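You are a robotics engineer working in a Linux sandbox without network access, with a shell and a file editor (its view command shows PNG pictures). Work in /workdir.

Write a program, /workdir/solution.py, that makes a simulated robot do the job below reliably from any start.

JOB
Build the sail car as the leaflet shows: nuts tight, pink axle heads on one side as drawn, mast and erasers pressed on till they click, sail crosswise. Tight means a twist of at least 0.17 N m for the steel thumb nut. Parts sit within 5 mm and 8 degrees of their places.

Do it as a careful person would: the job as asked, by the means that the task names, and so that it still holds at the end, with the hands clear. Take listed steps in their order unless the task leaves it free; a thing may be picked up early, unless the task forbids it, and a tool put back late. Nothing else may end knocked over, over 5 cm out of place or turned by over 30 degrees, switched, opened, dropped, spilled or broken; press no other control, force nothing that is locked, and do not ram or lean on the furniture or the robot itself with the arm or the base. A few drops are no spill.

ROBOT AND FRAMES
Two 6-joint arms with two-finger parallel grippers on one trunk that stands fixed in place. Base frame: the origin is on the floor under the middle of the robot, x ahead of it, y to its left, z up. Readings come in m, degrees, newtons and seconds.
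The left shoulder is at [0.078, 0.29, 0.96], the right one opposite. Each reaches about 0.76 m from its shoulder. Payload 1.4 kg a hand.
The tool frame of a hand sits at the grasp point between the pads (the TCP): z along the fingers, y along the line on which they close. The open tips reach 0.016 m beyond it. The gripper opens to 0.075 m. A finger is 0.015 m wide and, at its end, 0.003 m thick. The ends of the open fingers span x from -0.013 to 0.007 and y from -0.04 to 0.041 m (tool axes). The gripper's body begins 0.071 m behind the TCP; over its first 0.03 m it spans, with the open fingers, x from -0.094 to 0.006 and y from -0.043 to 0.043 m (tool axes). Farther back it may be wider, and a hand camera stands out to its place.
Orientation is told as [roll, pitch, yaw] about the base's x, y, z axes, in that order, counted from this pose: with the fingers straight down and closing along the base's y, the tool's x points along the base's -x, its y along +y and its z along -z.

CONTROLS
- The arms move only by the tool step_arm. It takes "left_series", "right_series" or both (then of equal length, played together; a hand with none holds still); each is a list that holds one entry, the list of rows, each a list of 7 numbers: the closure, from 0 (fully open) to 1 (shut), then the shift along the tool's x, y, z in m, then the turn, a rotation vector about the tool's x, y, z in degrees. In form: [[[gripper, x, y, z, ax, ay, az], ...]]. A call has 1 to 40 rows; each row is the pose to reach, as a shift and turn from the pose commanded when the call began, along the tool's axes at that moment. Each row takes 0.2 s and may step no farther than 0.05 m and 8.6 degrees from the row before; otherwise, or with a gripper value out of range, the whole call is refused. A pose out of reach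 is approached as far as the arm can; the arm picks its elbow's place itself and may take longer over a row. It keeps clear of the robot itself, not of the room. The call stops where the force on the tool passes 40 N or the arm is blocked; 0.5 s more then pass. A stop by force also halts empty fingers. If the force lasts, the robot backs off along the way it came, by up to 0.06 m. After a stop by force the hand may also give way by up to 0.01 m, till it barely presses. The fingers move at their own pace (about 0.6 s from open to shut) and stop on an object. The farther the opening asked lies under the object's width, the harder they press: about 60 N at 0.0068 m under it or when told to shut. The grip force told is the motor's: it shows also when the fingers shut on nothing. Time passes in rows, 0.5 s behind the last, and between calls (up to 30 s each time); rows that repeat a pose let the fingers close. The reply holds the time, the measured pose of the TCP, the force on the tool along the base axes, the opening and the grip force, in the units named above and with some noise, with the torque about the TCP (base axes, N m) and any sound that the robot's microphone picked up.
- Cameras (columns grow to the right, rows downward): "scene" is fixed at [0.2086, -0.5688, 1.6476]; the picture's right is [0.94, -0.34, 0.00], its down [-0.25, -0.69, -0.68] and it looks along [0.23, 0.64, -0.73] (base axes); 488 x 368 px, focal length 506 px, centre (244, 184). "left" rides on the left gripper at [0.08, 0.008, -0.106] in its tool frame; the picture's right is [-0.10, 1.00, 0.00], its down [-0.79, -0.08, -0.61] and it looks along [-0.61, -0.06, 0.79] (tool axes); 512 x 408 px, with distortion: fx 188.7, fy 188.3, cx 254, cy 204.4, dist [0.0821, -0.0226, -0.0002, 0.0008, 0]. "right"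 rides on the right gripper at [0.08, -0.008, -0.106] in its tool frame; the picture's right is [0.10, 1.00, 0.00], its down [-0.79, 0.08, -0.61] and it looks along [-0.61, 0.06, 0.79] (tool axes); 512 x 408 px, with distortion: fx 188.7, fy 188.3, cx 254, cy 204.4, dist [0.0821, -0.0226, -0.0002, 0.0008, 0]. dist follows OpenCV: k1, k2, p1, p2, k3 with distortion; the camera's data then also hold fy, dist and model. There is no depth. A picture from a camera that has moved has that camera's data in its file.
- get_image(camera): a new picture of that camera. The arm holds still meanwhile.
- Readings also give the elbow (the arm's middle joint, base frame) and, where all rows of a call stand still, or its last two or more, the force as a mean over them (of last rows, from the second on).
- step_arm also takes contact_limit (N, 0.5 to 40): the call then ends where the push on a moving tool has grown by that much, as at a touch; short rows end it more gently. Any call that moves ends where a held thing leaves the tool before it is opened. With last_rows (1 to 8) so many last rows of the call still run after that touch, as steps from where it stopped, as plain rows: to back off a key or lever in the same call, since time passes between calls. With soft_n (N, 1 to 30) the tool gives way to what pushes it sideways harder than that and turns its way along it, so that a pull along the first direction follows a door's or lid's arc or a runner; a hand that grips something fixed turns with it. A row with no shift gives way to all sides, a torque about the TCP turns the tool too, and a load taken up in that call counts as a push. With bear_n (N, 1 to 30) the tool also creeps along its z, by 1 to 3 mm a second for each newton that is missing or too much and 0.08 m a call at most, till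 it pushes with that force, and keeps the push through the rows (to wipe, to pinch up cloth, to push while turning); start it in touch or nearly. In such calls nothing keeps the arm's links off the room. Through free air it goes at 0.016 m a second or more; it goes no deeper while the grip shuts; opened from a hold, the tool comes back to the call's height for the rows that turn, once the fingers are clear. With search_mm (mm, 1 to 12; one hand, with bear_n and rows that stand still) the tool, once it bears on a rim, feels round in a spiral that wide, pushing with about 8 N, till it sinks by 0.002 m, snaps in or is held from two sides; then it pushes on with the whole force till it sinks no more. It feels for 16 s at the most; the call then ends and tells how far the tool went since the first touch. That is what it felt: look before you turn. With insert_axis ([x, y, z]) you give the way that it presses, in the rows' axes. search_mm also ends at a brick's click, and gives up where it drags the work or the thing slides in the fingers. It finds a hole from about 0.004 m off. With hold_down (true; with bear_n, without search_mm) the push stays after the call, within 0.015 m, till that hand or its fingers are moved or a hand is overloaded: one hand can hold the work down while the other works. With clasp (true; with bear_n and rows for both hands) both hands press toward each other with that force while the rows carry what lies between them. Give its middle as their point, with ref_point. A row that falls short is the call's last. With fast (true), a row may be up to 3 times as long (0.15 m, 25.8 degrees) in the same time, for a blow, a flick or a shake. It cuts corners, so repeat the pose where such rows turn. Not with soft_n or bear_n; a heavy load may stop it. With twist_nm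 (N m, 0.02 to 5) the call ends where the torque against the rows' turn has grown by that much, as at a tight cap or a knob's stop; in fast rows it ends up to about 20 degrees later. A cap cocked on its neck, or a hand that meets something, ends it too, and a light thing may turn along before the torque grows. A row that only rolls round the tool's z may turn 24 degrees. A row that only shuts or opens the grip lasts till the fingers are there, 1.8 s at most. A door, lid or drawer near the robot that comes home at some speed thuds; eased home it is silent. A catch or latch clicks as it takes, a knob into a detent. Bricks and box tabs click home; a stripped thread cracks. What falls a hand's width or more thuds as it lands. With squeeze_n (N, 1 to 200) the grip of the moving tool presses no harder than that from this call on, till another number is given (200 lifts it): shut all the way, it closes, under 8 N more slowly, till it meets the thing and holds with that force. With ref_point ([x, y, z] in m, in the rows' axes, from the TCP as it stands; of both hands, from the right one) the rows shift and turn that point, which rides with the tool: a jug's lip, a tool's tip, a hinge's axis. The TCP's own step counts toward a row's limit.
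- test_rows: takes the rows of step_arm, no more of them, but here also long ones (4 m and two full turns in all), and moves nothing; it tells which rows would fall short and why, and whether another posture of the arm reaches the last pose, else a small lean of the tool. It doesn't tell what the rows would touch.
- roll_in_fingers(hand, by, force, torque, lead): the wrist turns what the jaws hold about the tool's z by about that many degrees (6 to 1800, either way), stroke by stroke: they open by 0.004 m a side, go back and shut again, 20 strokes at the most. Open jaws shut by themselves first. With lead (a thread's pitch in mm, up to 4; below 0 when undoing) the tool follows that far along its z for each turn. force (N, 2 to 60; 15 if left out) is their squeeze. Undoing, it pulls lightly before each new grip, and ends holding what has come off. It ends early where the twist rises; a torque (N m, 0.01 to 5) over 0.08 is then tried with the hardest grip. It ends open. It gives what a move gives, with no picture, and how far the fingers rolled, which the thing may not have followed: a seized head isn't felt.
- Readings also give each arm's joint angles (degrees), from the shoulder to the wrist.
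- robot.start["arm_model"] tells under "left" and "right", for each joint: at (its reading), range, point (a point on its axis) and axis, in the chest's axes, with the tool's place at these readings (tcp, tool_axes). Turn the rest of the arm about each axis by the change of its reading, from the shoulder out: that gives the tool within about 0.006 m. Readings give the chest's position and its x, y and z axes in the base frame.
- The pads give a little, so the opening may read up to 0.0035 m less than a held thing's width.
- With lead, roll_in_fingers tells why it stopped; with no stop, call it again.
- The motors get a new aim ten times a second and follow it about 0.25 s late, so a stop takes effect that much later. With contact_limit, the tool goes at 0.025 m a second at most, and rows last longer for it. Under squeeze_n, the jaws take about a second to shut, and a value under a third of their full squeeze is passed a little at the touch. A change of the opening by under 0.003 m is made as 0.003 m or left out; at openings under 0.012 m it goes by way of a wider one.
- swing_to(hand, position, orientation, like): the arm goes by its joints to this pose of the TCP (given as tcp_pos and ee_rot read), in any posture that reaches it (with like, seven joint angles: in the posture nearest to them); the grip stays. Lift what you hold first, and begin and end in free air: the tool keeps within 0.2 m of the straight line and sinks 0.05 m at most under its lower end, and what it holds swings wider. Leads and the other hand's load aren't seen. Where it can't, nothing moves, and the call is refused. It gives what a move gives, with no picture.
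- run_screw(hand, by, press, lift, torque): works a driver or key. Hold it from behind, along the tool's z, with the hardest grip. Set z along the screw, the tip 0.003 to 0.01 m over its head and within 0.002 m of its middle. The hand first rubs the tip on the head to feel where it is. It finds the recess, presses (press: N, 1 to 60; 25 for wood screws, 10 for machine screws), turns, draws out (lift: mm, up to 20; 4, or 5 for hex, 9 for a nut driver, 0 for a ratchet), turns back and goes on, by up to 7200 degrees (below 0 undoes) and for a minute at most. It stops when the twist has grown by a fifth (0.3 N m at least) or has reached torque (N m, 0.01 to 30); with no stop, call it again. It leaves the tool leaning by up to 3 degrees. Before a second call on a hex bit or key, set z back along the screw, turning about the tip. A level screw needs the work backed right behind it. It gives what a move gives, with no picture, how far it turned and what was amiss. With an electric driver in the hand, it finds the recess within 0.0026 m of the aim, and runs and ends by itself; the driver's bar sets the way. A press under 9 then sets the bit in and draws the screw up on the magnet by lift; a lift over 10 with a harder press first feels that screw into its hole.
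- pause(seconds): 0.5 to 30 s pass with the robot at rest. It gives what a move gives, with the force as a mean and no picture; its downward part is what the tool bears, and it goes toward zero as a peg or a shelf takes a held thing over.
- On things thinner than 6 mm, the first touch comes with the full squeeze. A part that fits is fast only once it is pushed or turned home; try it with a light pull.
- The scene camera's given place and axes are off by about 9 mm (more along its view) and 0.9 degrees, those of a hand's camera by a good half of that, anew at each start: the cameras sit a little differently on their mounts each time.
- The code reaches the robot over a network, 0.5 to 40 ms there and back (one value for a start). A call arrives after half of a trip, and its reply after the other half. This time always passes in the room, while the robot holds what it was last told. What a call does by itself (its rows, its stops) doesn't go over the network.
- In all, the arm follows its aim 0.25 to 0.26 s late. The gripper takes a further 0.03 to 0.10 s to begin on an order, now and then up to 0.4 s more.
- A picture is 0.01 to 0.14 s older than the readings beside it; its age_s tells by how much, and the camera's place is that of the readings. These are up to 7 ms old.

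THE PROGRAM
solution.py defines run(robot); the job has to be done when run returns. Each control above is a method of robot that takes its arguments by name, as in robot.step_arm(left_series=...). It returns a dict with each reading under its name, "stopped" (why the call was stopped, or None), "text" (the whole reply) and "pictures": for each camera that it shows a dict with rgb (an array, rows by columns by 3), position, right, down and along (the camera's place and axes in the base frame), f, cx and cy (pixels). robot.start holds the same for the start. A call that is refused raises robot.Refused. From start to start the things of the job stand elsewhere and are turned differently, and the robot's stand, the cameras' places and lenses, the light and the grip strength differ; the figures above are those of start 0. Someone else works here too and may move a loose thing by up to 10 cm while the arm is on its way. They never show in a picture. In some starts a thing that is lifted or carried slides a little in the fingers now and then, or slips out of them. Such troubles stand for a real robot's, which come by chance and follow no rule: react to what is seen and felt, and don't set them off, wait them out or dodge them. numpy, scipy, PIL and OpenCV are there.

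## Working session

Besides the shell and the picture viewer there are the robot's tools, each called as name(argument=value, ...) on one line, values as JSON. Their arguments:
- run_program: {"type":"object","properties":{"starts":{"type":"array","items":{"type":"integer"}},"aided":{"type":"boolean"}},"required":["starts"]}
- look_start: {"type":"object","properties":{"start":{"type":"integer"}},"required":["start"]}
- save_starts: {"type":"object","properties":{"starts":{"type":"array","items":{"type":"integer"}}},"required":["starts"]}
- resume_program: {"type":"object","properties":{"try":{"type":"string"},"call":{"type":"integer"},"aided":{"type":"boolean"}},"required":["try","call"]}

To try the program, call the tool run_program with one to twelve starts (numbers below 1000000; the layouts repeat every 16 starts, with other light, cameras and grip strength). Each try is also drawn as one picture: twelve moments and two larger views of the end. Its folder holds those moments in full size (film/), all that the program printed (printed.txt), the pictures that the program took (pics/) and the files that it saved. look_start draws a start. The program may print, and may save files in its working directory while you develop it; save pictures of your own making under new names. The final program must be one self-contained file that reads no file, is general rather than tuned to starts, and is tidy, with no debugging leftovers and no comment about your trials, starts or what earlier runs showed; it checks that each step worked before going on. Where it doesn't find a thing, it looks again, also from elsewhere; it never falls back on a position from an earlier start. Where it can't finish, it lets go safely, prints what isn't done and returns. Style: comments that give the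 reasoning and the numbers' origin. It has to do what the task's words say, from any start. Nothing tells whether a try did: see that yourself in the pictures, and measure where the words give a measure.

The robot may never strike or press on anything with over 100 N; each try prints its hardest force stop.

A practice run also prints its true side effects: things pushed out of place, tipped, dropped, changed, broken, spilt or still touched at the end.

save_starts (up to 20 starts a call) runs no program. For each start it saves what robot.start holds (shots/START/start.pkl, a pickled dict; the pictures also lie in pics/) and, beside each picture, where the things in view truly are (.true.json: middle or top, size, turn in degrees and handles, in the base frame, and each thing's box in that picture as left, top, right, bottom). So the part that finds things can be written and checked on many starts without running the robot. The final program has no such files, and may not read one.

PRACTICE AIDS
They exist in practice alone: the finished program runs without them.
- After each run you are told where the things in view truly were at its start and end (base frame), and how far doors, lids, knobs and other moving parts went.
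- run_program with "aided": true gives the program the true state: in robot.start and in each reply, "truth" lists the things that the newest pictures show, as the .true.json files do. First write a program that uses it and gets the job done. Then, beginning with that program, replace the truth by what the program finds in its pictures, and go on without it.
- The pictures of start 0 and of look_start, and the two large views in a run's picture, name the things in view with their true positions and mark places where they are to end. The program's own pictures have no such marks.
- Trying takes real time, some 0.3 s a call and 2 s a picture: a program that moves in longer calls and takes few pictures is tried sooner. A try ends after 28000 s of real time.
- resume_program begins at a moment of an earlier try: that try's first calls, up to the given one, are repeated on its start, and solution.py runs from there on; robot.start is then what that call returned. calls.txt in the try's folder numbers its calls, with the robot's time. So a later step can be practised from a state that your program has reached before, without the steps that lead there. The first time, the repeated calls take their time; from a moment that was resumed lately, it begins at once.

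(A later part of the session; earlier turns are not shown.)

```bash
cd /workdir; sed -n 201,226p runs/020_start36/dbg.txt | cut -c1-220; echo; sed -n 207,252p runs/020_start46/dbg.txt | cut -c1-220
```

```text
#220 t259 c28 === STEP 11 the rear hub eraser go 0
#220 t259 c29 TAKE hub eraser right cost 12.6 z src [-0.    0.64 -0.77] dst [-0.01  0.64 -0.77] at [-57.6 -60.9  26.2] g [-11.7   0.   17.1] q [ 12.  46. 103.  23.  52. 105.]
#223 t267 c29 L59 r 0.84 n1604 x[ 2.1  1.2  0.5  0.   0.2 -0.3] | hub eraser 0.80 n16 x[-0.7  0.   0.   0.   0.   0.7] p[  49.1 -251.8    8.3] z[ 0.01 -1.    0.  ]
#228 t272 c29   home [ 0.7  0.7 -0.1] [-0.1 -0.1  0.3]
#230 t274 c29   home [ 0.3 -0.1  0.6] [ 0.1  0.  -0.3]
#231 t276 c29   grip right 0 12 gap 23.5
#232 t277 c29   grip right 34.5 gap 34.5
#233 t278 c29 !!! Trouble the hub eraser is not between the pads take<g<carry<bring<approach<fit_hub
#234 t278 c29    TRUTH pencil [-58  -5  26] y0.0 t90 | pencil [59 -8 26] y180.0 t90 | eraser [  50 -190    8] y90.0 t90 | eraser [  50 -270    8] y90.0 t90
#234 t278 c29 === STEP 11 the rear hub eraser go 1
#236 t280 c30 L60 r 0.67 n1173 x[1.2 0.5 0.3 0.1 0.2 0.1]
#236 t280 c31 hunt hub eraser True 0.67 [ -14.3 -393.1   -2.7] [ 0.5  -0.86  0.  ] False
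#236 t280 c31 TAKE hub eraser right cost 11.0 z src [-0.09  0.15 -0.98] dst [-0.18  0.16 -0.97] at [-57.6 -60.9  26.2] g [-10.7   0.   19. ] q [ 20.  51.  79.  58.  79. 110.]
#238 t284 c31 L61 r 0.68 n976 x[-0.4  1.1 -0.5 -0.5 -0.1  0.1] | hub eraser 0.00 n35 x[ 0.   0.   0.   0.   0.  -0.1] p[ -23.5 -377.1   -2.7] z[ 0.5  -0.87  0.  ]
#238 t284 c31 L62 r 0.68 n975 x[ 0.   0.   0.2 -0.2  0.   0. ] | hub eraser 0.00 n35 x[-0.1  0.   0.   0.   0.  -0.2] p[ -23.6 -377.    -2.7] z[ 0.5  -0.87  0.  ]
#238 t284 c33 hunt hub eraser True 0.80 [  51.7 -421.5   -2.7] [ 0.03 -1.    0.  ] True
#238 t284 c33 !!! Trouble the hub eraser is no longer where it was take<g<carry<bring<approach<fit_hub
#239 t284 c33    TRUTH pencil [-58  -5  26] y0.0 t90 | pencil [59 -8 26] y180.0 t90 | eraser [  50 -190    8] y90.0 t90 | eraser [  50 -270    8] y90.0 t90
#239 t284 c33 === STEP 11 the rear hub eraser go 2
#239 t284 c33 TAKE hub eraser right cost 12.4 z src [-0.    0.17 -0.98] dst [ 0.48  0.17 -0.86] at [-57.6 -60.9  26.2] g [11.   0.  21.2] q [ 38.  33. 116.   3. 100. -57.]
#241 t291 c33 L63 r 0.66 n422 x[-0.8  0.3 -0.1  0.   0.   0. ] | hub eraser 0.00 n29 x[-0.1  0.   0.   0.   0.   0.3] p[  51.1 -403.1   -2.7] z[ 0.03 -1.    0.  ]
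#241 t291 c33 L64 r 0.66 n422 x[-0.2  0.1  0.   0.   0.   0. ] | hub eraser 0.00 n29 x[-0.2  0.4  0.1  0.   0.   0.2] p[  51.  -402.7   -2.6] z[ 0.03 -1.    0.  ]
#241 t291 c35 hunt hub eraser False 0.26
#241 t291 c35 !!! Trouble the hub eraser is no longer where it was take<g<carry<bring<approach<fit_hub
#242 t291 c35    TRUTH pencil [-58  -5  26] y0.0 t90 | pencil [59 -8 26] y180.0 t90 | eraser [  50 -190    8] y90.0 t90 | eraser [  50 -270    8] y90.0 t90
#242 t291 c35 === STEP 11 the rear hub eraser go 3

#247 t272 c27 === STEP 11 the rear hub eraser go 0
#247 t272 c27 TAKE hub eraser right cost 11.0 z src [-0.    0.77 -0.64] dst [ 0.42  0.76 -0.49] at [-58.3 -60.1  26.2] g [12.   0.  25.6] q [ 47.  39. 131. -50.  76. -53.]
#250 t280 c27 L58 r 0.81 n1600 x[-3.3 -2.7 -2.9  0.   0.   0.3] | hub eraser 0.66 n34 x[ 0.4  0.3  0.  -0.1  0.   0.4] p[  50.2 -251.5    8.3] z[ 0.01 -1.    0.  ]
#250 t280 c28 L59 r 0.80 n1601 x[-0.1  0.  -0.1  0.   0.   0. ] | hub eraser 0.70 n34 x[ 0.   0.3 -0.1 -0.2  0.   0.1] p[  50.2 -251.2    8.1] z[ 0.01 -1.    0.  ]
#251 t282 c28   home [ 0.5 -0.7  0.6] [ 0.  -0.4 -0.2]
#253 t284 c28   home [-0.2  0.3 -0.8] [ 0.2  0.2 -0.2]
#254 t286 c28   grip right 0 12 gap 13.1
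#257 t290 c29 L60 r 0.79 n894 x[ 0.4 -1.2 -2.9  0.1  0.1  0. ] | hub eraser 0.50 n43 x[-0.1 -0.2 -0.1  0.   0.4 -0.1] p[ -57.6 -102.7   27.3] z[-0.01 -1.    0.02]
#257 t290 c29 L61 r 0.79 n892 x[ 0.1 -0.1 -0.1  0.   0.   0. ] | hub eraser 0.61 n44 x[ 1.7 -0.1 -4.  -0.1 -0.4 -0.1] p[ -58.5 -106.7   28.4] z[-0.01 -1.    0.01]
#257 t290 c29 TAKE axle left cost 12.2 z src [-0.   -0.64 -0.76] dst [-0.   -0.64 -0.76] at [-57.5  71.9  25.8] g [7.2 0.  0.6] q [-10.  43. 112.  36.  50.  77.]
#259 t294 c29 L62 l 0.85 n1095 x[ 0.4 -0.2 -0.5 -0.2  0.   0. ] | axle 0.55 n28 x[ 0.   0.4  0.  -0.2  0.  -1.1] p[-56.   72.3  25.6] z[-0.02 -1.    0.01]
#259 t294 c29 L63 l 0.84 n1093 x[ 0.2 -0.1 -0.3 -0.1  0.   0. ] | axle 0.43 n25 x[-1.1 -0.4  0.2  0.4  0.   0.7] p[-58.1  71.9  26.4] z[-0.01 -1.    0.  ]
#260 t296 c29   home [ 1.1 -0.1  1. ] [0.  0.2 0.1]
#262 t298 c29   home [ 0.2  0.2 -0.8] [-0.1  0.   0.3]
#263 t299 c29   grip left 0 30 gap 15.8
#268 t305 c29   home [ 0.1  0.5 -1. ] [-0.3  0.1  0. ]
#269 t306 c29   short r 21.3 [  1.2 -21.3  -0.8] [-0.2 -0.1  0.2] lag [ 0.4  0.4 -0.4  0.4  0.6  0.4] gap 15.4
#269 t306 c29   short r 21.3 [  1.2 -21.3  -0.8] [-0.2 -0.1  0.2] lag [ 0.4  0.4 -0.4  0.4  0.6  0.4] gap 15.4
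#270 t307 c29   short r 13.2 [  0.4 -13.2  -2. ] [-0.2 -0.1  0.3] lag [ 0.2  0.2 -0.4  0.6  0.5  0.4] gap 15.4
#271 t308 c29   short r 5.2 [ 0.4 -5.2 -0.7] [-0.1 -0.1  0.2] lag [ 0.2  0.3 -0.5  0.6  0.4  0.3] gap 15.4
#272 t310 c29   short r 1.6 [ 1.6 -1.6 -1.4] [-0.6 -0.1 -0.7] lag [ 0.2  0.8 -0.9  0.2 -0.5  0.2] gap 15.4
#273 t310 c29   short r 1.1 [ 1.6 -1.2 -1.5] [-0.6  0.1 -0.5] lag [ 0.3  0.8 -0.7 -0.5 -0.7  0.1] gap 15.4
#274 t310 c29    TRUTH pencil [-58  -6  26] y179.0 t90 | pencil [58 -8 26] y0.0 t90 | eraser [-58 -80  26] y-3.0 t89
#275 t312 c29   grip right 0 35.0 gap 14.8
#275 t312 c29   short r 1.1 [ 1.7 -1.2 -1.6] [-0.7  0.  -0.5] lag [ 0.3  0.8 -0.7 -0.6 -0.8  0.2] gap 14.8
#275 t312 c29   short l -0.4 [-0.2 -0.4  0. ] [ 0.   0.  -0.1] lag [ 0.2  0.1 -0.1  0.3 -1.1 -0.5] gap 15.8
#276 t316 c29    said ['heard: snap']
#276 t316 c29 pressed True
#277 t316 c29    TRUTH pencil [-58  -7  26] y179.0 t90 | pencil [58 -8 26] y0.0 t90 | eraser [-59 -80  26] y-2.0 t90
#279 t317 c29   grip right 34.5 gap 35.0
#281 t320 c29   grip left 34.5 gap 34.8
#283 t321 c30 L64 l 0.86 n1062 x[ 0.6 -0.3  0.6 -0.1  0.   0. ] | axle 0.47 n23 x[-0.4  1.  -0.1 -0.3  0.   0.3] p[-58.   72.9  25.2] z[-0.02 -1.    0.01]
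#283 t321 c30 L65 l 0.86 n1060 x[ 0.4 -0.2  0.4  0.   0.   0. ] | axle 0.56 n24 x[ 0.6  0.4  0.3  0.9  0.  -0.1] p[-57.2  73.3  26.7] z[-0.02 -1.    0.  ]
#284 t321 c30 L66 r 0.89 n637 x[ 0.3 -0.2 -0.1  0.1  0.1 -0.2] | hub eraser 0.81 n43 x[ 1.2 -0.9 -0.9  0.4  0.   0.1] p[-58.8 -60.9  26.2] z[-0.02 -1.    0.  ]
#285 t321 c30    TRUTH pencil [-58  -7  26] y179.0 t90 | pencil [58 -8 26] y0.0 t90 | eraser [  50 -190    8] y90.0 t90 | eraser [-59 -79  26] y-1.0 t90
#285 t321 c30 checkpoint 11
#285 t321 c30 === STEP 12 the front hub eraser go 0
#285 t321 c30 TAKE hub eraser right cost 12.9 z src [-0.    0.5  -0.87] dst [ 0.55  0.49 -0.67] at [ 58.5 -61.   26.9] g [13.5  0.  22.5] q [ 43.  48.  97. -13.  89. -58.]
#288 t329 c31 L67 r 0.75 n1784 x[-1.   0.9 -0.1  0.1 -0.1 -0.1] | hub eraser 0.80 n32 x[-0.1 -0.1  0.   0.   0.   0.2] p[  49.9 -171.9    8.3] z[ 0. -1.  0.]
#289 t330 c31   home [ 0.2 -1.4 -0.1] [-0.1  0.1  0.1]
#291 t332 c31   home [-0.5  0.5  0.3] [0.1 0.1 0.1]
#292 t334 c31   grip right 0 12 gap 23.6
#293 t335 c31   grip right 34.5 gap 34.6
#294 t336 c31 !!! Trouble the hub eraser is not between the pads take<g<carry<bring<approach<fit_hub
#295 t336 c31    TRUTH pencil [-58  -7  26] y179.0 t90 | pencil [58 -8 26] y0.0 t90 | eraser [  50 -190    8] y90.0 t90 | eraser [-59 -79  26] y-1.0 t90
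#295 t336 c31 === STEP 12 the front hub eraser go 1
```

```bash
cd /workdir; cat > dev/sheet2.py <<'E'
import sys, cv2, numpy as np
# sheet2.py out.png crop(x0,y0,x1,y1 or -) files...
out, crop, files = sys.argv[1], sys.argv[2], sys.argv[3:]
ims = [cv2.imread(f) for f in files]
if crop != '-':
    x0, y0, x1, y1 = map(int, crop.split(',')); ims = [i[y0:y1, x0:x1] for i in ims]
n = 2 if len(ims) <= 4 else 3
s = min(1.0, 1500 / n / ims[0].shape[1]) if crop == '-' else 1500 / n / ims[0].shape[1]
ims = [cv2.resize(i, None, fx=s, fy=s, interpolation=cv2.INTER_AREA if s < 1 else cv2.INTER_CUBIC) for i in ims]
ims = [cv2.resize(i, ims[0].shape[1::-1]) for i in ims]
while len(ims) % n: ims.append(0 * ims[0])
cv2.imwrite(out, np.vstack([np.hstack(ims[i:i + n]) for i in range(0, len(ims), n)]))
E
python dev/sheet2.py tmp/a.png 200,100,850,620 runs/020_start36/look059r.jpg runs/020_start36/look060r.jpg runs/020_start46/look061r.jpg runs/020_start46/look063l.jpg
```

```text
(no output)
```

View /workdir/tmp/a.png

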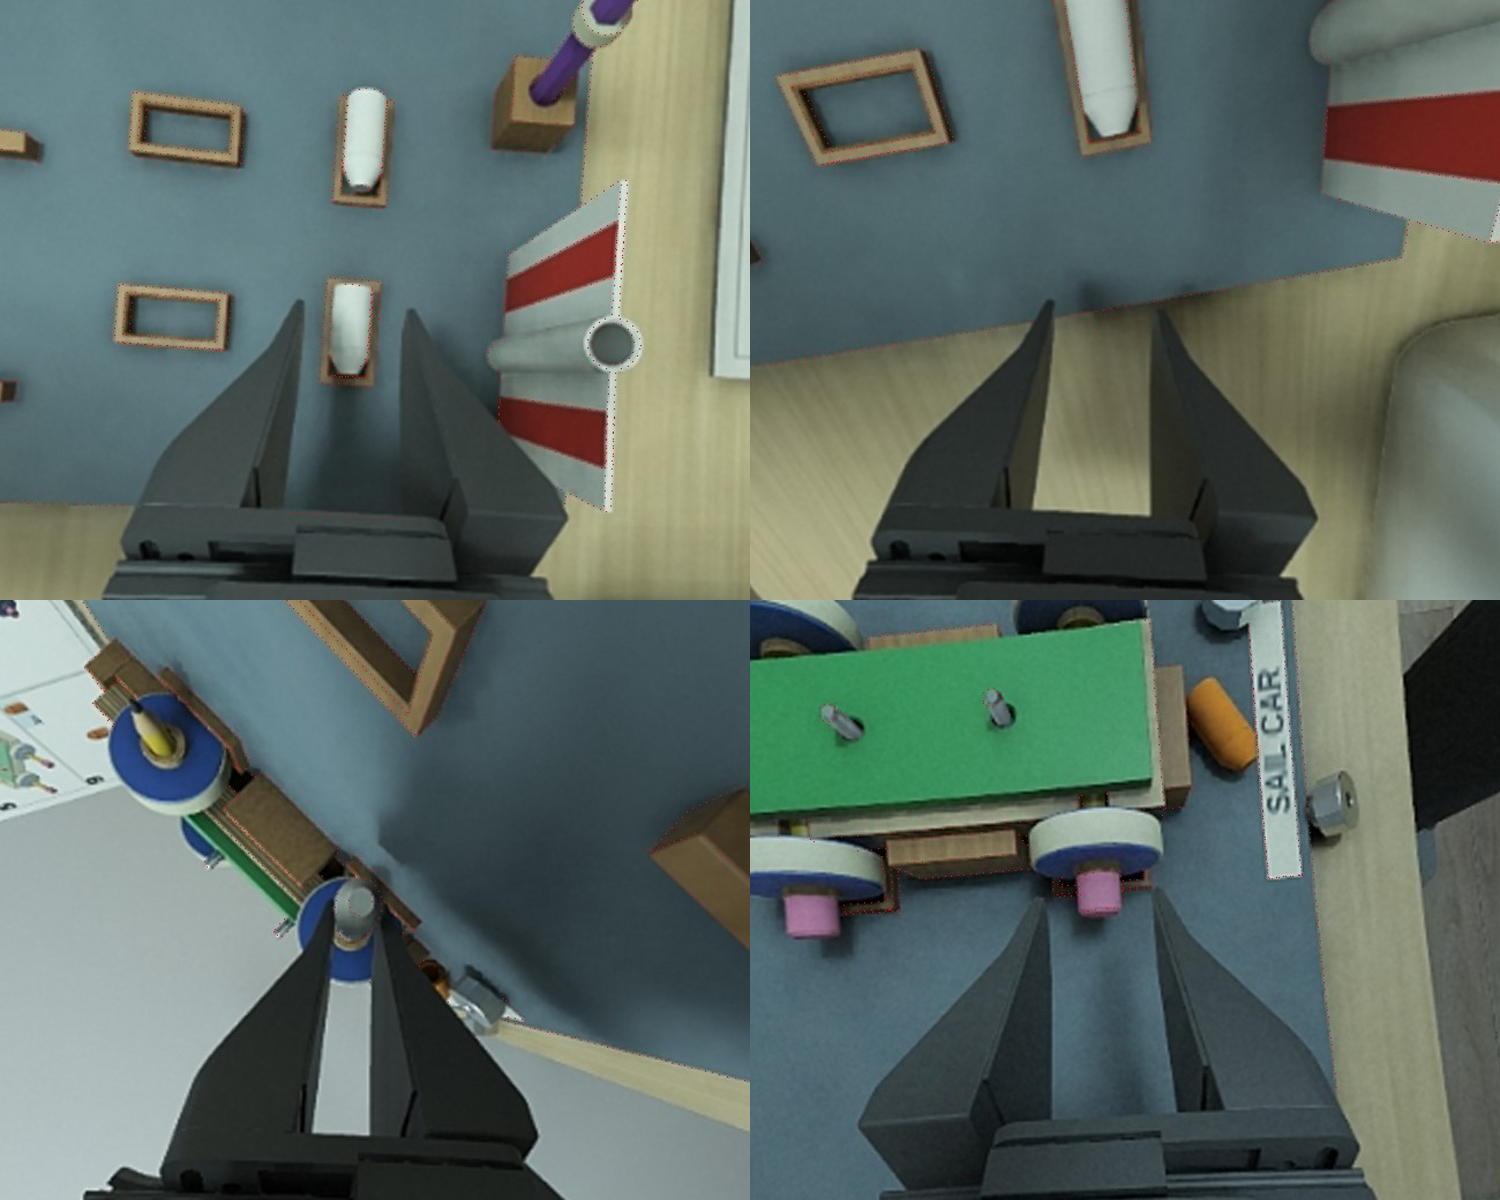

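```bash
cd /workdir; python - <<'E'
import cv2, numpy as np
def crop(f, x, y, r=70):
    i = cv2.imread(f)[y-r:y+r, x-r:x+r]; return cv2.resize(i, (700,700), interpolation=cv2.INTER_CUBIC)
a = crop('runs/020_start46/look063l.jpg', 503, 345); b = crop('runs/020_start36/look059r.jpg', 505, 388)
cv2.imwrite('tmp/a.png', np.hstack([a,b]))
E
sed -n 143,206p runs/020_start46/dbg.txt | grep -v "short\|home" | cut -c1-260; sed -n 204,322p runs/020_start32/dbg.txt | grep -v "home" | cut -c1-230 | uniq | sed -n '1,16p;44,200p'
```

```text
#164 t181 c21 === STEP 10 the front axle go 0
#164 t181 c22 TAKE axle left cost 7.7 z src [ 0.47 -0.34 -0.81] dst [ 0.6  -0.34 -0.72] at [58.1 70.6 26.2] g [11.3  0.   2.3] q [ -2.  38. 125. -20.  68.  89.]
#166 t184 c22 L42 l 0.57 n764 x[ 1.6 -0.3  0.2  0.2  0.2  0. ] | axle 0.63 n147 x[ 0.4 -0.2  0.   0.   0.   0.3] p[120.  318.3  17.2] z[ 0. -1.  0.]
#166 t184 c22 L43 l 0.57 n764 x[ 0.2  0.  -0.1  0.1  0.1  0. ] | axle 0.67 n150 x[-0.6 -0.2  0.9  1.2  0.   0.8] p[118.2 318.1  19.7] z[ 0.02 -1.   -0.02]
#171 t190 c22   grip left 0 30 gap 15.6
#174 t193 c22 L44 l 0.66 n956 x[-2.   0.1 -0.5  0.1 -0.1  0. ] | axle 0.90 n160 x[ 1.8 -0.3  0.3  0.   2.   0. ] p[ 61.  228.5  28.3] z[-0.02 -1.    0.02] | chassis 0.00 n0 x[0. 0. 0. 0. 0. 0.] p[0.2 0.  0. ] z[0. 0. 1.]
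#174 t193 c23 TAKE wheel right cost 10.6 z src [ 0.65 -0.   -0.76] dst [ 0.65 -0.   -0.76] at [ 58.3 -48.   25.8] g [-6.  27.7  0. ] q [ 46.  63.  52.  35. 116.  40.]
#176 t196 c23 L45 r 0.80 n1412 x[-2.7 -0.7 -0.7 -0.2 -0.3  0.2] | wheel 0.51 n84 x[-0.3  0.5 -0.4  0.2  0.  -0.1] p[ 58.  -47.6  25.4] z[ 0.   -1.    0.01]
#176 t196 c23 L46 r 0.80 n1398 x[-0.1  0.   0.1  0.   0.   0. ] | wheel 0.47 n105 x[-1.7  0.2 -0.1 -0.2  0.   1. ] p[ 56.3 -47.3  25.3] z[ 0.02 -1.    0.01]
#183 t204 c23   grip right 0 20 gap 13.9
#185 t204 c23 L47 l 0.65 n945 x[ 0.  -0.2 -0.1  0.1  0.   0. ] r 0.78 n1250 x[ 1.7  1.7  0.6 -0.2  0.2 -0.1] | axle 0.93 n235 x[ 1.9  0.1 -0.9  0.  -1.4 -0.1] p[ 59.6 226.6  29.2] z[ 0.   -1.    0.01] | wheel 0.49 n24 x[ 0.4 -0.6  0.   0.1  0.  -0.1] p[60.  47
#205 t226 c23    TRUTH pencil [-58  -7  26] y179.0 t90 | wheel [57 46 27] y152.0 t91 | wheel [ 58 -48  26] y-107.0 t89 | pencil [57 -5 27] y3.0 t91 | wheel [-58  46  25] y-10.0 t90 | wheel [-59 -47  25] y179.0 t90
#206 t227 c24   grip right 20.0 gap 19.8
#208 t228 c24 L48 r 0.73 n1277 x[ 0.2 -0.6  1.   0.   0.1  0.1] | wheel 0.45 n65 x[0.4 0.2 0.3 0.8 0.  0.3] p[ 58.4 -47.9  25.1] z[ 0.01 -1.    0.  ]
#208 t228 c24 L49 r 0.73 n1281 x[ 0.1 -0.4  0.7  0.   0.1  0. ] | wheel 0.37 n78 x[ 1.6  0.1 -0.7  0.6  0.  -0.2] p[ 60.  -47.9  24.4] z[ 0.01 -1.   -0.01]
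#211 t234 c24   grip left 34.5 gap 34.4
#213 t235 c24 L50 l 0.65 n717 x[-0.1  0.2  1.5  0.1  0.   0.1] | axle 0.77 n34 x[-0.7  3.2 -0.2 -0.2  0.   0.6] p[56.6 73.8 25.7] z[ 0.01 -1.    0.  ]
#213 t235 c24 !!! Trouble the axle has not stayed in its place confirm<fit_axle<attempt<go<build<run
#214 t235 c24    TRUTH pencil [-59  -7  26] y179.0 t90 | wheel [56 46 26] y-180.0 t90 | wheel [ 57 -47  26] y0.0 t90 | pencil [57 -5 26] y0.0 t90 | wheel [-58  46  26] y-2.0 t90 | wheel [-59 -47  25] y179.0 t90
#214 t235 c24 === STEP 10 the front axle go 1
#214 t235 c25 TAKE axle left cost 6.7 z src [ 0.01 -0.5  -0.86] dst [ 0.   -0.5  -0.87] at [58.1 70.6 26.2] g [-9.   0.  -0.7] q [  5.  50.  78.  52.  59. -84.]
#216 t242 c25 L51 l 0.85 n775 x[ 1.4  0.8 -1.2 -0.1 -0.1 -0.2] | axle 0.75 n27 x[ 0.1 -0.1  0.1  0.6  0.  -0.4] p[57.2 73.7 26.6] z[ 0.   -1.   -0.01]
#223 t248 c25   grip left 0 30 gap 15.8
#223 t248 c25 TAKE wheel right cost 5.0 z src [ 0.65  0.01 -0.76] dst [ 0.65  0.01 -0.76] at [ 58.4 -47.9  25.1] g [-0.8 29.5  0. ] q [ 47.  61.  57.  32. 116.  41.]
#225 t252 c26 L52 r 0.77 n1353 x[ 1.  -1.1  0.7  0.1  0.3 -0.1] | wheel 0.62 n61 x[ 0.   0.4  0.1 -0.4  0.  -0.3] p[ 58.4 -47.6  25.2] z[ 0.01 -1.    0.01]
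#225 t252 c26 L53 r 0.78 n1339 x[ 0.5 -0.5  0.4  0.1  0.2  0. ] | wheel 0.60 n69 x[ 0.1 -0.7 -0.2 -1.9  0.  -1.1] p[ 58.6 -48.3  25. ] z[-0.01 -1.    0.04]
#236 t262 c26   grip right 0 20 gap 13.7
#238 t263 c26    TRUTH pencil [-59  -7  26] y179.0 t90 | wheel [57 46 26] y77.0 t90 | wheel [ 58 -48  26] y-116.0 t90 | pencil [57 -8 26] y0.0 t90 | wheel [-58  46  25] y-38.0 t90 | wheel [-59 -47  25] y179.0 t90
#239 t264 c26   grip right 20.0 gap 19.8
#241 t266 c26 L54 r 0.77 n1290 x[-0.2  0.2  0.7  0.   0.   0. ] | wheel 0.47 n52 x[ 0.3  1.1  0.3 -0.3  0.   0.2] p[ 57.8 -47.7  23.6] z[ 0.01 -1.    0.02]
#241 t266 c26 L55 r 0.77 n1303 x[-0.2  0.1  0.5  0.   0.   0. ] | wheel 0.50 n52 x[1.3 0.2 1.  0.  0.  0.3] p[ 59.2 -47.5  24.6] z[ 0.02 -1.    0.02]
#244 t271 c26   grip left 34.5 gap 34.8
#246 t272 c27 L56 l 0.83 n808 x[-1.5 -0.9  1.   0.1 -0.1  0.1] | axle 0.62 n24 x[-0.3  0.4 -0.4 -1.2  0.   0.7] p[56.9 71.  24. ] z[ 0.01 -1.    0.02]
#246 t272 c27 L57 l 0.82 n811 x[-0.8 -0.5  0.6  0.1  0.   0.1] | axle 0.60 n25 x[-0.9  0.4  0.4 -0.1  0.  -0.4] p[56.5 71.3 24.3] z[ 0.   -1.    0.02]
#247 t272 c27    TRUTH pencil [-59  -7  26] y179.0 t90 | wheel [57 46 26] y82.0 t90 | wheel [ 58 -48  26] y-177.0 t90 | pencil [57 -8 26] y1.0 t90 | wheel [-58  46  25] y-3.0 t90 | wheel [-59 -47  25] y179.0 t90
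#247 t272 c27 checkpoint 10
#242 t277 c29 === STEP 11 the rear hub eraser go 0
#242 t277 c29 TAKE hub eraser right cost 11.0 z src [-0.    0.77 -0.64] dst [ 0.41  0.76 -0.5 ] at [-57.4 -61.2  26.8] g [12.   0.  25.6] q [ 38.  39. 130. -46.  71. -64.]
#245 t284 c29 L57 r 0.79 n1574 x[-2.4 -1.3  1.1  0.1  0.2  0.1] | hub eraser 0.66 n36 x[ 0.4  0.2  0.  -0.1  0.   0.4] p[  50.2 -251.6    8.3] z[ 0.01 -1.    0.  ]
#245 t284 c29 L58 r 0.79 n1574 x[-0.1 -0.1  0.   0.   0.   0. ] | hub eraser 0.66 n38 x[ 0.   0.3 -0.1 -0.1  0.   0.1] p[  50.2 -251.3    8.1] z[ 0.01 -1.    0.  ]
#249 t290 c29   grip right 0 12 gap 13.1
#252 t294 c30 L59 r 0.76 n847 x[ 0.3 -1.2 -0.3  0.2  0.   0.1] | hub eraser 0.63 n42 x[-1.7 -0.1 -1.   0.   1.2  0. ] p[ -58.  -101.2   26.5] z[-0.01 -1.    0.02]
#252 t294 c30 L60 r 0.76 n857 x[ 0.  -0.1  0.   0.   0.   0. ] | hub eraser 0.58 n48 x[ 3.2 -0.2 -3.6  0.   8.6 -0.2] p[ -56.1 -106.9   24.5] z[-0.11 -0.98  0.14]
#252 t294 c30 TAKE axle left cost 13.5 z src [ 0.   -0.65 -0.76] dst [ 0.   -0.65 -0.76] at [-57.9  70.8  26. ] g [7.2 0.  0.6] q [ -0.  45. 108.  26.  52.  91.]
#254 t299 c31 L61 l 0.86 n1254 x[ 1.6  1.1 -0.1 -0.2  0.1  0.1] | axle 0.38 n27 x[-0.6  0.8 -0.3  0.3  0.   0.1] p[-58.6  71.6  26.1] z[ 0.01 -1.    0.  ]
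#254 t299 c31 L62 l 0.85 n1259 x[0.1 0.1 0.  0.  0.  0. ] | axle 0.28 n27 x[-0.4  1.8  0.   0.3  0.   0.4] p[-58.8  72.6  26.5] z[ 0.01 -1.    0.  ]
#254 t299 c33 hunt axle False 0.35
#254 t299 c33 !!! Trouble the axle is no longer where it was take<g<regrip<fit_hub<attempt<go
#255 t299 c33    TRUTH pencil [-58  -7  26] y0.0 t90 | pencil [58 -8 26] y0.0 t90 | eraser [  50 -190    8] y90.0 t90 | eraser [ -60 -120   28] y-1.0 t90
#255 t299 c33 === STEP 9 the rear axle go 1
#256 t299 c33 L63 r 0.77 n845 x[-0.5 -0.4 -0.1  0.1  0.   0. ] | hub eraser 0.55 n45 x[-0.1  0.  -0.2  0.  -0.1  0. ] p[ -59.2 -101.8   27.3] z[-0.01 -1.    0.02]
#256 t299 c33 L64 r 0.77 n844 x[-0.3 -0.2 -0.1  0.   0.   0. ] | hub eraser 0.73 n45 x[ 1.8 -0.1 -3.8  0.  -0.7 -0.1] p[ -59.9 -105.9   28.3] z[ 0.   -1.    0.01]
#287 t346 c41    TRUTH pencil [-58  -7  26] y-1.0 t90 | pencil [58 -8 26] y0.0 t90 | eraser [  50 -190    8] y90.0 t90 | eraser [ -44 -115    8] y173.0 t90
#287 t346 c41 === STEP 11 the rear hub eraser go 2
#289 t350 c42 L76 r 0.86 n1540 x[-0.3 -0.6  0.2  0.1 -0.1  0.1]
#289 t350 c43 hunt hub eraser True 0.75 [ -42.8 -115.1    8.3] [-0.13 -0.99  0.  ] False
#289 t350 c43 TAKE hub eraser right cost 9.4 z src [ 0.06  0.5  -0.87] dst [ 0.44  0.49 -0.75] at [-58.3 -61.3  26.2] g [11.5  0.  23.7] q [ 44.  36. 114. -12.  89. -56.]
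#291 t355 c44 L77 r 0.73 n1263 x[-0.1  1.2  0.1  0.2  0.2 -0.1] | hub eraser 0.53 n35 x[-0.1 -0.1  0.   0.   0.  -0.2] p[-40.5 -96.8   8.3] z[-0.13 -0.99  0.  ]
#291 t355 c44 L78 r 0.73 n1263 x[0.  0.2 0.  0.  0.  0. ] | hub eraser 0.56 n34 x[-3.1  0.6  0.1 -0.6  0.1  0.6] p[-43.7 -96.2   8.2] z[-0.12 -0.99  0.01]
#297 t362 c44   grip right 0 12 gap 13.1
#300 t365 c44 L79 r 0.79 n1071 x[ 0.7  0.6 -0.3 -0.1  0.   0. ] | hub eraser 0.61 n35 x[-0.9 -0.1 -0.7  0.  -0.2 -0.1] p[ -60.5 -102.8   25.2] z[-0.01 -1.    0.01]
#300 t365 c45 L80 r 0.79 n1071 x[0.1 0.1 0.  0.  0.  0. ] | hub eraser 0.59 n35 x[ 0.1 -0.2 -0.7 -0.1  0.6 -0.3] p[ -60.7 -103.3   25.6] z[-0.01 -1.    0.02]
#300 t365 c45 TAKE axle left cost 19.7 z src [ 0.4  -0.77 -0.49] dst [ 0.4  -0.77 -0.49] at [-56.   70.7  26. ] g [-7.5  0.   1.2] q [  8.  31. 146. -44.  46. -81.]
#302 t370 c45 L81 l 0.82 n746 x[ 0.4  0.6 -0.5  0.   0.1 -0.1] | axle 0.44 n26 x[0.  0.  0.1 0.3 0.  0. ] p[-56.   70.6  26.5] z[-0.02 -1.    0.  ]
#302 t370 c45 L82 l 0.82 n749 x[ 0.1  0.2 -0.1  0.   0.   0. ] | axle 0.37 n26 x[-0.1 -0.3  0.   0.   0.  -0.1] p[-55.9  70.3  26.4] z[-0.02 -1.    0.  ]
#305 t374 c45   grip left 0 30 gap 17.3
#310 t381 c46   short r 20.5 [ -1.1 -20.4  -0.9] [-0.1  0.  -0.1] lag [-0.1  0.4 -0.3  0.2 -0.1  0.2] gap 15.4
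#311 t382 c46   short r 12.3 [ -0.6 -12.3  -0.6] [-0.1  0.  -0.1] lag [ 0.   0.4 -0.3  0.2  0.   0.1] gap 15.4
#312 t383 c46   short r 4.6 [ 0.1 -4.6 -0.5] [-0.1 -0.1 -0.1] lag [ 0.   0.4 -0.3  0.3  0.   0.2] gap 15.4
#313 t384 c46   short r -2.4 [ 0.7  2.4 -0.3] [-0.1 -0.1  0. ] lag [ 0.1  0.3 -0.1  0.1  0.   0.3] gap 15.4
#314 t384 c46    TRUTH pencil [-58   0  26] y0.0 t90 | pencil [58 -7 26] y0.0 t90 | eraser [-58 -78  25] y179.0 t89
#315 t385 c46   grip right 0 35.0 gap 15.0
#315 t385 c46   short r -2.4 [ 0.8  2.4 -0.1] [0.1 0.  0.1] lag [ 0.2  0.4 -0.2  0.3  0.3  0.4] gap 15.0
#315 t385 c46   short l -0.1 [ 0.  -0.1  0.1] [ 0.  -0.1  0.1] lag [ 0.5 -0.2 -0.3  0.1 -1.5 -0.3] gap 17.3
#316 t389 c46   short r -3.5 [-0.3  3.5 -0.4] [0.2 0.1 0.2] lag [ 0.1  0.  -0.2 -0.7 -0.5  0. ] gap 15.0
#316 t389 c46   short l 0.7 [ 0.   0.7 -0.2] [-0.1  0.1  0.1] lag [ 0.7 -0.1  0.  -0.4 -0.4  0.2] gap 17.3
#317 t394 c46   short r -3.8 [0.2 3.8 0.3] [0.1 0.1 0.4] lag [ 0.3  0.1 -0.2 -1.1 -0.5  0.3] gap 15.0
#317 t394 c46   short l 0.0 [-0.8  0.  -0.2] [-0.3  0.1 -0.2] lag [ 0.6 -0.2  0.  -0.4 -0.3  0.2] gap 17.3
#318 t398 c46   short r -4.2 [0.  4.2 0.2] [0.2 0.2 0.2] lag [ 0.4  0.  -0.3 -1.2 -0.6  0.1] gap 15.0
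#318 t398 c46   short l 0.1 [-0.5  0.1  0.3] [-0.2 -0.1 -0.3] lag [ 0.8 -0.1  0.  -0.6 -0.4  0.5] gap 17.3
#319 t403 c46 pressed False
#320 t403 c46    TRUTH pencil [-58   0  26] y0.0 t90 | pencil [58 -8 26] y0.0 t90 | eraser [-59 -76  26] y179.0 t89
#322 t405 c46   grip right 34.5 gap 33.9
#324 t408 c46   grip left 34.5 gap 34.6
#326 t409 c46 L83 l 0.82 n743 x[-0.7 -0.3  0.6  0.2 -0.1  0.1] | axle 0.51 n23 x[ 0.4  0.2 -0.3 -0.6  0.  -0.8] p[-55.7  69.5  24.9] z[-0.03 -1.    0.01]
#326 t409 c46 L84 l 0.82 n746 x[-0.4 -0.1  0.4  0.1 -0.1  0.1] | axle 0.53 n22 x[ 0.3  0.8 -0.3  0.2  0.   0.3] p[-55.8  70.4  24.9] z[-0.03 -1.    0.  ]
#327 t409 c46 L85 r 0.92 n670 x[-0.2 -0.8  0.1  0.   0.  -0.1] | hub eraser 0.55 n40 x[ 0.2  0.1  0.2  0.8  0.  -1.4] p[-59.  -62.5  26. ] z[-0.04 -1.   -0.02]
#327 t409 c46 L86 r 0.92 n669 x[-0.1 -0.2  0.   0.   0.   0. ] | hub eraser 0.61 n46 x[ 0.2  0.7 -1.   3.3 -0.1 -1.2] p[-58.4 -61.9  26.1] z[-0.06 -1.   -0.07]
#328 t409 c46    TRUTH pencil [-58   0  26] y0.0 t90 | pencil [58 -8 26] y0.0 t90 | eraser [  50 -190    8] y90.0 t90 | eraser [-58 -78  21] y174.0 t106
#328 t409 c46 checkpoint 11
#328 t409 c46 === STEP 11 the rear hub eraser go 3
#328 t409 c46 TAKE hub eraser right cost 14.9 z src [ 0.03  0.78 -0.63] dst [ 0.02  0.76 -0.65] at [-60.  -62.4  25.9] g [10.   0.  25.3] q [ 31.  43. 100.   5.  52. -50.]
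#331 t416 c47 L87 r 0.90 n660 x[-1.1  0.9  0.4  0.   0.  -0.1] | hub eraser 0.57 n48 x[0.9 0.  0.  0.1 0.  1.1] p[-58.5 -62.5  26.1] z[-0.02 -1.   -0.02]
#331 t416 c47 L88 r 0.90 n661 x[-0.2  0.1  0.1  0.   0.   0. ] | hub eraser 0.65 n48 x[ 0.3  1.4 -0.6  1.5  0.   2. ] p[-58.8 -61.2  26. ] z[ 0.01 -1.   -0.04]
#338 t424 c47   grip right 0 12 gap 16.0
#338 t424 c48 TAKE axle left cost 18.8 z src [ 0.56 -0.67 -0.49] dst [ 0.56 -0.67 -0.49] at [-55.7  69.5  24.9] g [-8.5  0.   1.2] q [ 14.  35. 153. -66.  61. -79.]
#340 t428 c48 L89 l 0.85 n748 x[ 0.5  1.2 -0.2 -0.2  0.2 -0.1] | axle 0.50 n26 x[ 0.3  0.2 -0.2 -0.7  0.  -0.8] p[-54.2  69.7  23.7] z[-0.05 -1.    0.02]
#340 t428 c48 L90 l 0.85 n759 x[0.1 0.1 0.  0.  0.1 0. ] | axle 0.67 n32 x[0.3 2.7 0.1 0.5 0.  1. ] p[-55.4  72.5  24.5] z[-0.03 -1.    0.01]
#344 t433 c48   grip left 0 30 gap 17.9
#345 t435 c48   short r 0.4 [ 1.3 -0.5 -1.4] [ 1.8 -0.1  1.1] lag [-0.1  0.1 -0.1 -0.2 -0.2 -0.2] gap 16.0
#346 t435 c48    TRUTH pencil [-58   0  26] y-1.0 t90 | pencil [58 -8 26] y0.0 t90 | eraser [-58 -78  22] y174.0 t106
#347 t436 c48   grip right 0 35.0 gap 15.7
#347 t436 c48   short r 0.7 [ 1.8 -0.8 -1.3] [ 1.9 -0.1  1.1] lag [ 0.   0.1 -0.1 -0.1 -0.1 -0.1] gap 15.7
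#347 t436 c48   short l -0.3 [ 0.  -0.3  0.2] [-0.1  0.1  0. ] lag [ 0.6 -0.1 -0.2 -0.1 -1.6 -0.1] gap 17.9
#348 t440 c48   short r -0.3 [ 1.   0.2 -1.1] [ 0.6 -0.2  0. ] lag [ 0.2 -0.2 -0.5  0.6  0.  -0.1] gap 15.7
#348 t440 c48   short l 0.2 [-0.1  0.2 -0.1] [-0.1 -0.1 -0.2] lag [ 0.7 -0.1 -0.1 -0.2 -0.3  0.4] gap 17.9
#349 t445 c48   short r -1.4 [1.3 1.4 1.1] [ 0.3 -0.1  0.1] lag [ 0.2  0.   0.  -0.6 -0.3  0.1] gap 15.7
#349 t445 c48   short l 0.3 [-0.6  0.3  0. ] [-0.1  0.2 -0.2] lag [ 0.7  0.1 -0.1 -0.7 -0.4  0.3] gap 17.9
#350 t450 c48   short r -3.1 [1.2 3.1 2.9] [0.6 0.  0.2] lag [ 0.3  0.2 -0.1 -0.9 -0.2  0. ] gap 16.0
#350 t450 c48   short l -0.8 [-1.  -0.8 -0.1] [-0.3  0.1 -0.3] lag [ 0.6 -0.1 -0.2 -0.3 -0.6  0.1] gap 17.9
#351 t454 c48    said ['stopped in row 14 (left hand): the arm was blocked; the commanded pose is now the measured one']
#353 t455 c48 !!! Trouble stopped in row 14 (left hand): the arm was blocked; the commanded pose is now the measured one send<lean<press<g<g<snap
```

View /workdir/tmp/a.png

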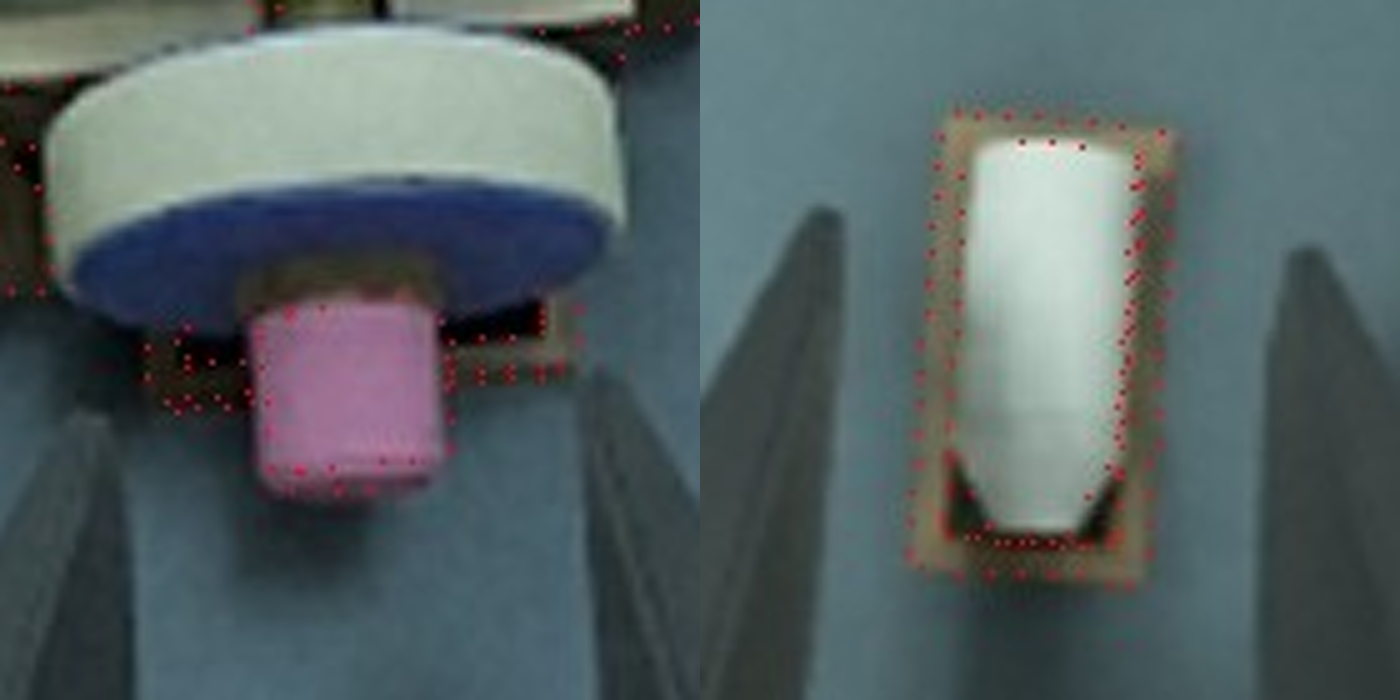

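```bash
cd /workdir; for s in 43 44 45; do echo == $s; n=$(grep -n "left the tool" runs/020_start$s/dbg.txt | head -1 | cut -d: -f1); sed -n $((n-7)),$((n+9))p runs/020_start$s/dbg.txt | cut -c1-200 | grep -v "said\|TRUTH$"; done; echo; grep -h "!!!" runs/020_start{34,37,38,43,44,45}/dbg.txt | cut -c1-150
```

```text
== 43
#160 t299 c20   sweep 36.0 14 [-3.1 -1.4 -1.   0.7  0.1 -0.5] gap 35.6
#161 t302 c20   sweep 21.8 14 [-0.8 -0.1 -0.6 -0.1  0.2 -0.1] gap 24.1
#162 t305 c21   sweep 36.0 14 [-4.  -0.9 -2.7  0.4  0.1 -0.3] gap 36.1
#163 t308 c21   sweep 21.8 14 [-4.7  1.1 -3.  -0.3 -0.6  0.1] gap 24.1
#164 t310 c21   sweep 36.0 14 [-5.  -1.5 -2.6  0.6 -0.1 -0.5] gap 36.1
#165 t313 c21   sweep 21.8 14 [-4.2  0.8 -3.  -0.3 -0.4 -0.2] gap 23.8
#166 t316 c21   sweep 36.0 14 [-3.9 -2.1 -2.2  0.4  0.  -0.2] gap 35.7
#168 t320 c21 !!! Trouble stopped in row 9 (left hand): the held thing left the tool; the commanded pose is now the measured one send<sweep<g<screw_down<fit_nut<attempt
#169 t320 c21    TRUTH nut [-28   1  47] y-145.0 t0 | nut [28  1 47] y137.0 t0
#169 t320 c21 === STEP 3 the front nut go 1
#170 t321 c21   grip left 30.8 gap 30.8
#171 t322 c21 stroke right 30 [450 330]
#174 t329 c21 L23 r 0.74 n1652 x[ 3.1  0.5 -2.   0.3  0.2  0.2] | nut 0.79 n58 x[0.1 0.1 0.5 0.  0.  0. ] p[28.3  0.  47.6] z[0. 0. 1.]
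#175 t330 c21   sweep 36.0 1 [-0.2 -0.7 -5.   0.4 -0.1  0.1] gap 36.2
#176 t333 c21   sweep 21.8 13 [-3.9  0.7 -1.  -0.5  0.  -0.5] gap 24.1
#177 t336 c21   sweep 36.0 13 [-2.3  1.2 -2.   0.   0.   0. ] gap 36.1
== 44
#81 t147 c16   sweep 36.0 24 [ 0.  -0.3  1.5 -0.5  0.   0.1] gap 35.7
#82 t150 c16   sweep 21.8 24 [ 0.3 -0.2  2.5  0.3 -0.3 -0.6] gap 24.0
#83 t155 c16   sweep 36.0 24 [-2.2 -0.1  2.1 -0.2 -0.1  0. ] gap 36.0
#84 t159 c16   sweep 21.8 24 [-0.2 -0.5  2.1  0.2 -0.2 -0.7] gap 23.5
#85 t164 c16   sweep 36.0 24 [ 0.3  0.8  0.8 -0.3  0.2  0.5] gap 35.5
#86 t168 c16   sweep 21.8 24 [ 0.2 -0.6  1.6  0.2 -0.2 -1.3] gap 23.5
#87 t172 c16   sweep 36.0 24 [ 0.2  0.9  0.9 -0.1  0.   0. ] gap 35.5
#89 t175 c16 !!! Trouble stopped in row 9 (left hand): the held thing left the tool; the commanded pose is now the measured one send<sweep<g<screw_down<fit_nut<attempt
#90 t175 c16    TRUTH nut [-28   1  47] y-140.0 t0 | nut [-141  -73    7] y-77.0 t0
#90 t175 c16 === STEP 2 the rear nut go 1
#91 t176 c16   grip left 30.0 gap 30.0
#92 t178 c16 stroke left 0 [450 220]
#94 t182 c16 L19 l 0.78 n1579 x[-0.2  0.4 -0.1  0.  -0.1  0. ] | nut 0.72 n64 x[0.4 0.  0.5 0.1 0.1 0. ] p[-27.9   0.   47.5] z[0. 0. 1.]
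#95 t183 c16   sweep 36.0 1 [ 1.4 -0.9 -4.8  0.3 -0.1 -0.2] gap 36.0
#96 t187 c16   sweep 21.8 24 [-0.9 -1.1 -1.8  0.4 -0.4 -1.1] gap 23.5
#97 t191 c16   sweep 36.0 24 [ 1.5  0.5  1.  -0.2 -0.1  0.4] gap 35.5
== 45
#201 t402 c48   sweep 36.0 24 [ 0.6  0.2  1.3 -0.2  0.2  0.2] gap 36.1
#202 t406 c48   sweep 21.8 24 [ 1.2  0.4  2.1  0.  -0.1 -0.6] gap 23.8
#203 t410 c49   sweep 36.0 24 [ 1.9 -0.4  1.8 -0.5  0.3  0.2] gap 35.6
#204 t414 c49   sweep 21.8 24 [ 0.   0.9  1.7  0.  -0.1 -1.2] gap 24.2
#205 t418 c49   sweep 36.0 24 [ 1.5 -0.2  1.6 -0.1  0.2  0.3] gap 36.1
#206 t422 c49   sweep 21.8 24 [-2.3  0.7  0.7 -0.1 -0.7 -0.9] gap 24.0
#207 t426 c49   sweep 36.0 24 [ 0.3 -1.6  1.  -0.1  0.4  0. ] gap 35.9
#209 t430 c49 !!! Trouble stopped in row 10 (left hand): the held thing left the tool; the commanded pose is now the measured one send<sweep<g<screw_down<fit_nut<attempt
#210 t430 c49    TRUTH nut [-29   1  47] y148.0 t0 | nut [27  1 47] y-179.0 t0
#210 t430 c49 === STEP 3 the front nut go 2
#211 t431 c49   grip left 30.2 gap 30.1
#212 t432 c49 stroke left 0 [450 220]
#214 t437 c49 L43 l 0.76 n1575 x[ 1.6  0.7  0.7 -0.1  0.   0.2] | nut 0.73 n60 x[0.  0.  0.8 0.1 0.  0. ] p[28.2 -0.4 47.8] z[0. 0. 1.]
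#215 t438 c49   sweep 36.0 1 [ 0.4 -0.9 -3.5  0.3  0.4  0. ] gap 36.3
#216 t442 c49   sweep 21.8 24 [ 0.   0.9 -1.7 -0.3 -0.1 -0.8] gap 24.2
#217 t447 c49   sweep 36.0 24 [ 0.1  0.9  1.8 -0.6 -0.1  0. ] gap 36.1

#220 t386 c23 !!! Trouble the sail has not stayed in its place confirm<swivel<fit_sail<attempt<go<build
#251 t429 c35 !!! NoWay no way to take the mast eraser to its place bring<approach<fit_cap<attempt<go<build
#252 t429 c37 !!! NoWay no way to take the mast eraser to its place bring<approach<fit_cap<attempt<go<build
#253 t429 c39 !!! NoWay no way to take the mast eraser to its place bring<approach<fit_cap<attempt<go<build
#254 t429 c41 !!! NoWay no way to take the mast eraser to its place bring<approach<fit_cap<attempt<go<build
#4 t3 c7 !!! NoWay no place from which the right hand sees it watch<survey<attempt<go<build<run
#9 t13 c10 !!! NoWay no place from which the right hand sees it watch<survey<attempt<go<build<run
#14 t19 c11 !!! NoWay no place from which the right hand sees it watch<survey<attempt<go<build<run
#19 t23 c13 !!! NoWay no place from which the right hand sees it watch<survey<attempt<go<build<run
#55 t95 c21 !!! NoWay no place from which the right hand sees it watch<check_hold<enter<fit_deck<attempt<go
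#157 t273 c27 !!! NoWay no place from which the left hand sees it watch<check_hold<hook_in<fit_nut<attempt<go
#262 t462 c34 !!! Trouble the sail has not stayed in its place confirm<swivel<fit_sail<attempt<go<build
#117 t203 c19 !!! NoWay no place from which the right hand sees it watch<check_hold<hook_in<fit_nut<attempt<go
#168 t320 c21 !!! Trouble stopped in row 9 (left hand): the held thing left the tool; the commanded pose is now the measured one send<sweep<g<screw_do
#231 t413 c25 !!! NoWay no way to take the sail to its place bring<fit_sail<attempt<go<build<run
#232 t413 c26 !!! NoWay no way to take the sail to its place bring<fit_sail<attempt<go<build<run
#233 t413 c27 !!! NoWay no way to take the sail to its place bring<fit_sail<attempt<go<build<run
#234 t413 c28 !!! NoWay no way to take the sail to its place bring<fit_sail<attempt<go<build<run
#30 t51 c13 !!! NoWay no place from which the right hand sees it watch<check_hold<enter<fit_deck<attempt<go
#89 t175 c16 !!! Trouble stopped in row 9 (left hand): the held thing left the tool; the commanded pose is now the measured one send<sweep<g<screw_dow
#99 t195 c16 !!! Trouble stopped in row 9 (left hand): the held thing left the tool; the commanded pose is now the measured one send<sweep<g<screw_dow
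#43 t65 c17 !!! Trouble the nut is no longer where it was take<g<carry<bring<hook_in<fit_nut
#156 t295 c43 !!! Trouble a pose was out of reach send<follow<glide<let_go<leave<lay
#173 t320 c47 !!! NoWay no place from which the right hand sees it watch<check_hold<hook_in<fit_nut<attempt<go
#209 t430 c49 !!! Trouble stopped in row 10 (left hand): the held thing left the tool; the commanded pose is now the measured one send<sweep<g<screw_d
#219 t451 c49 !!! Trouble stopped in row 10 (left hand): the held thing left the tool; the commanded pose is now the measured one send<sweep<g<screw_d
#311 t569 c56 !!! NoWay no way to take the mast eraser to its place bring<approach<fit_cap<attempt<go<build
#312 t569 c58 !!! NoWay no way to take the mast eraser to its place bring<approach<fit_cap<attempt<go<build
#313 t569 c60 !!! NoWay no way to take the mast eraser to its place bring<approach<fit_cap<attempt<go<build
#314 t569 c62 !!! NoWay no way to take the mast eraser to its place bring<approach<fit_cap<attempt<go<build
```

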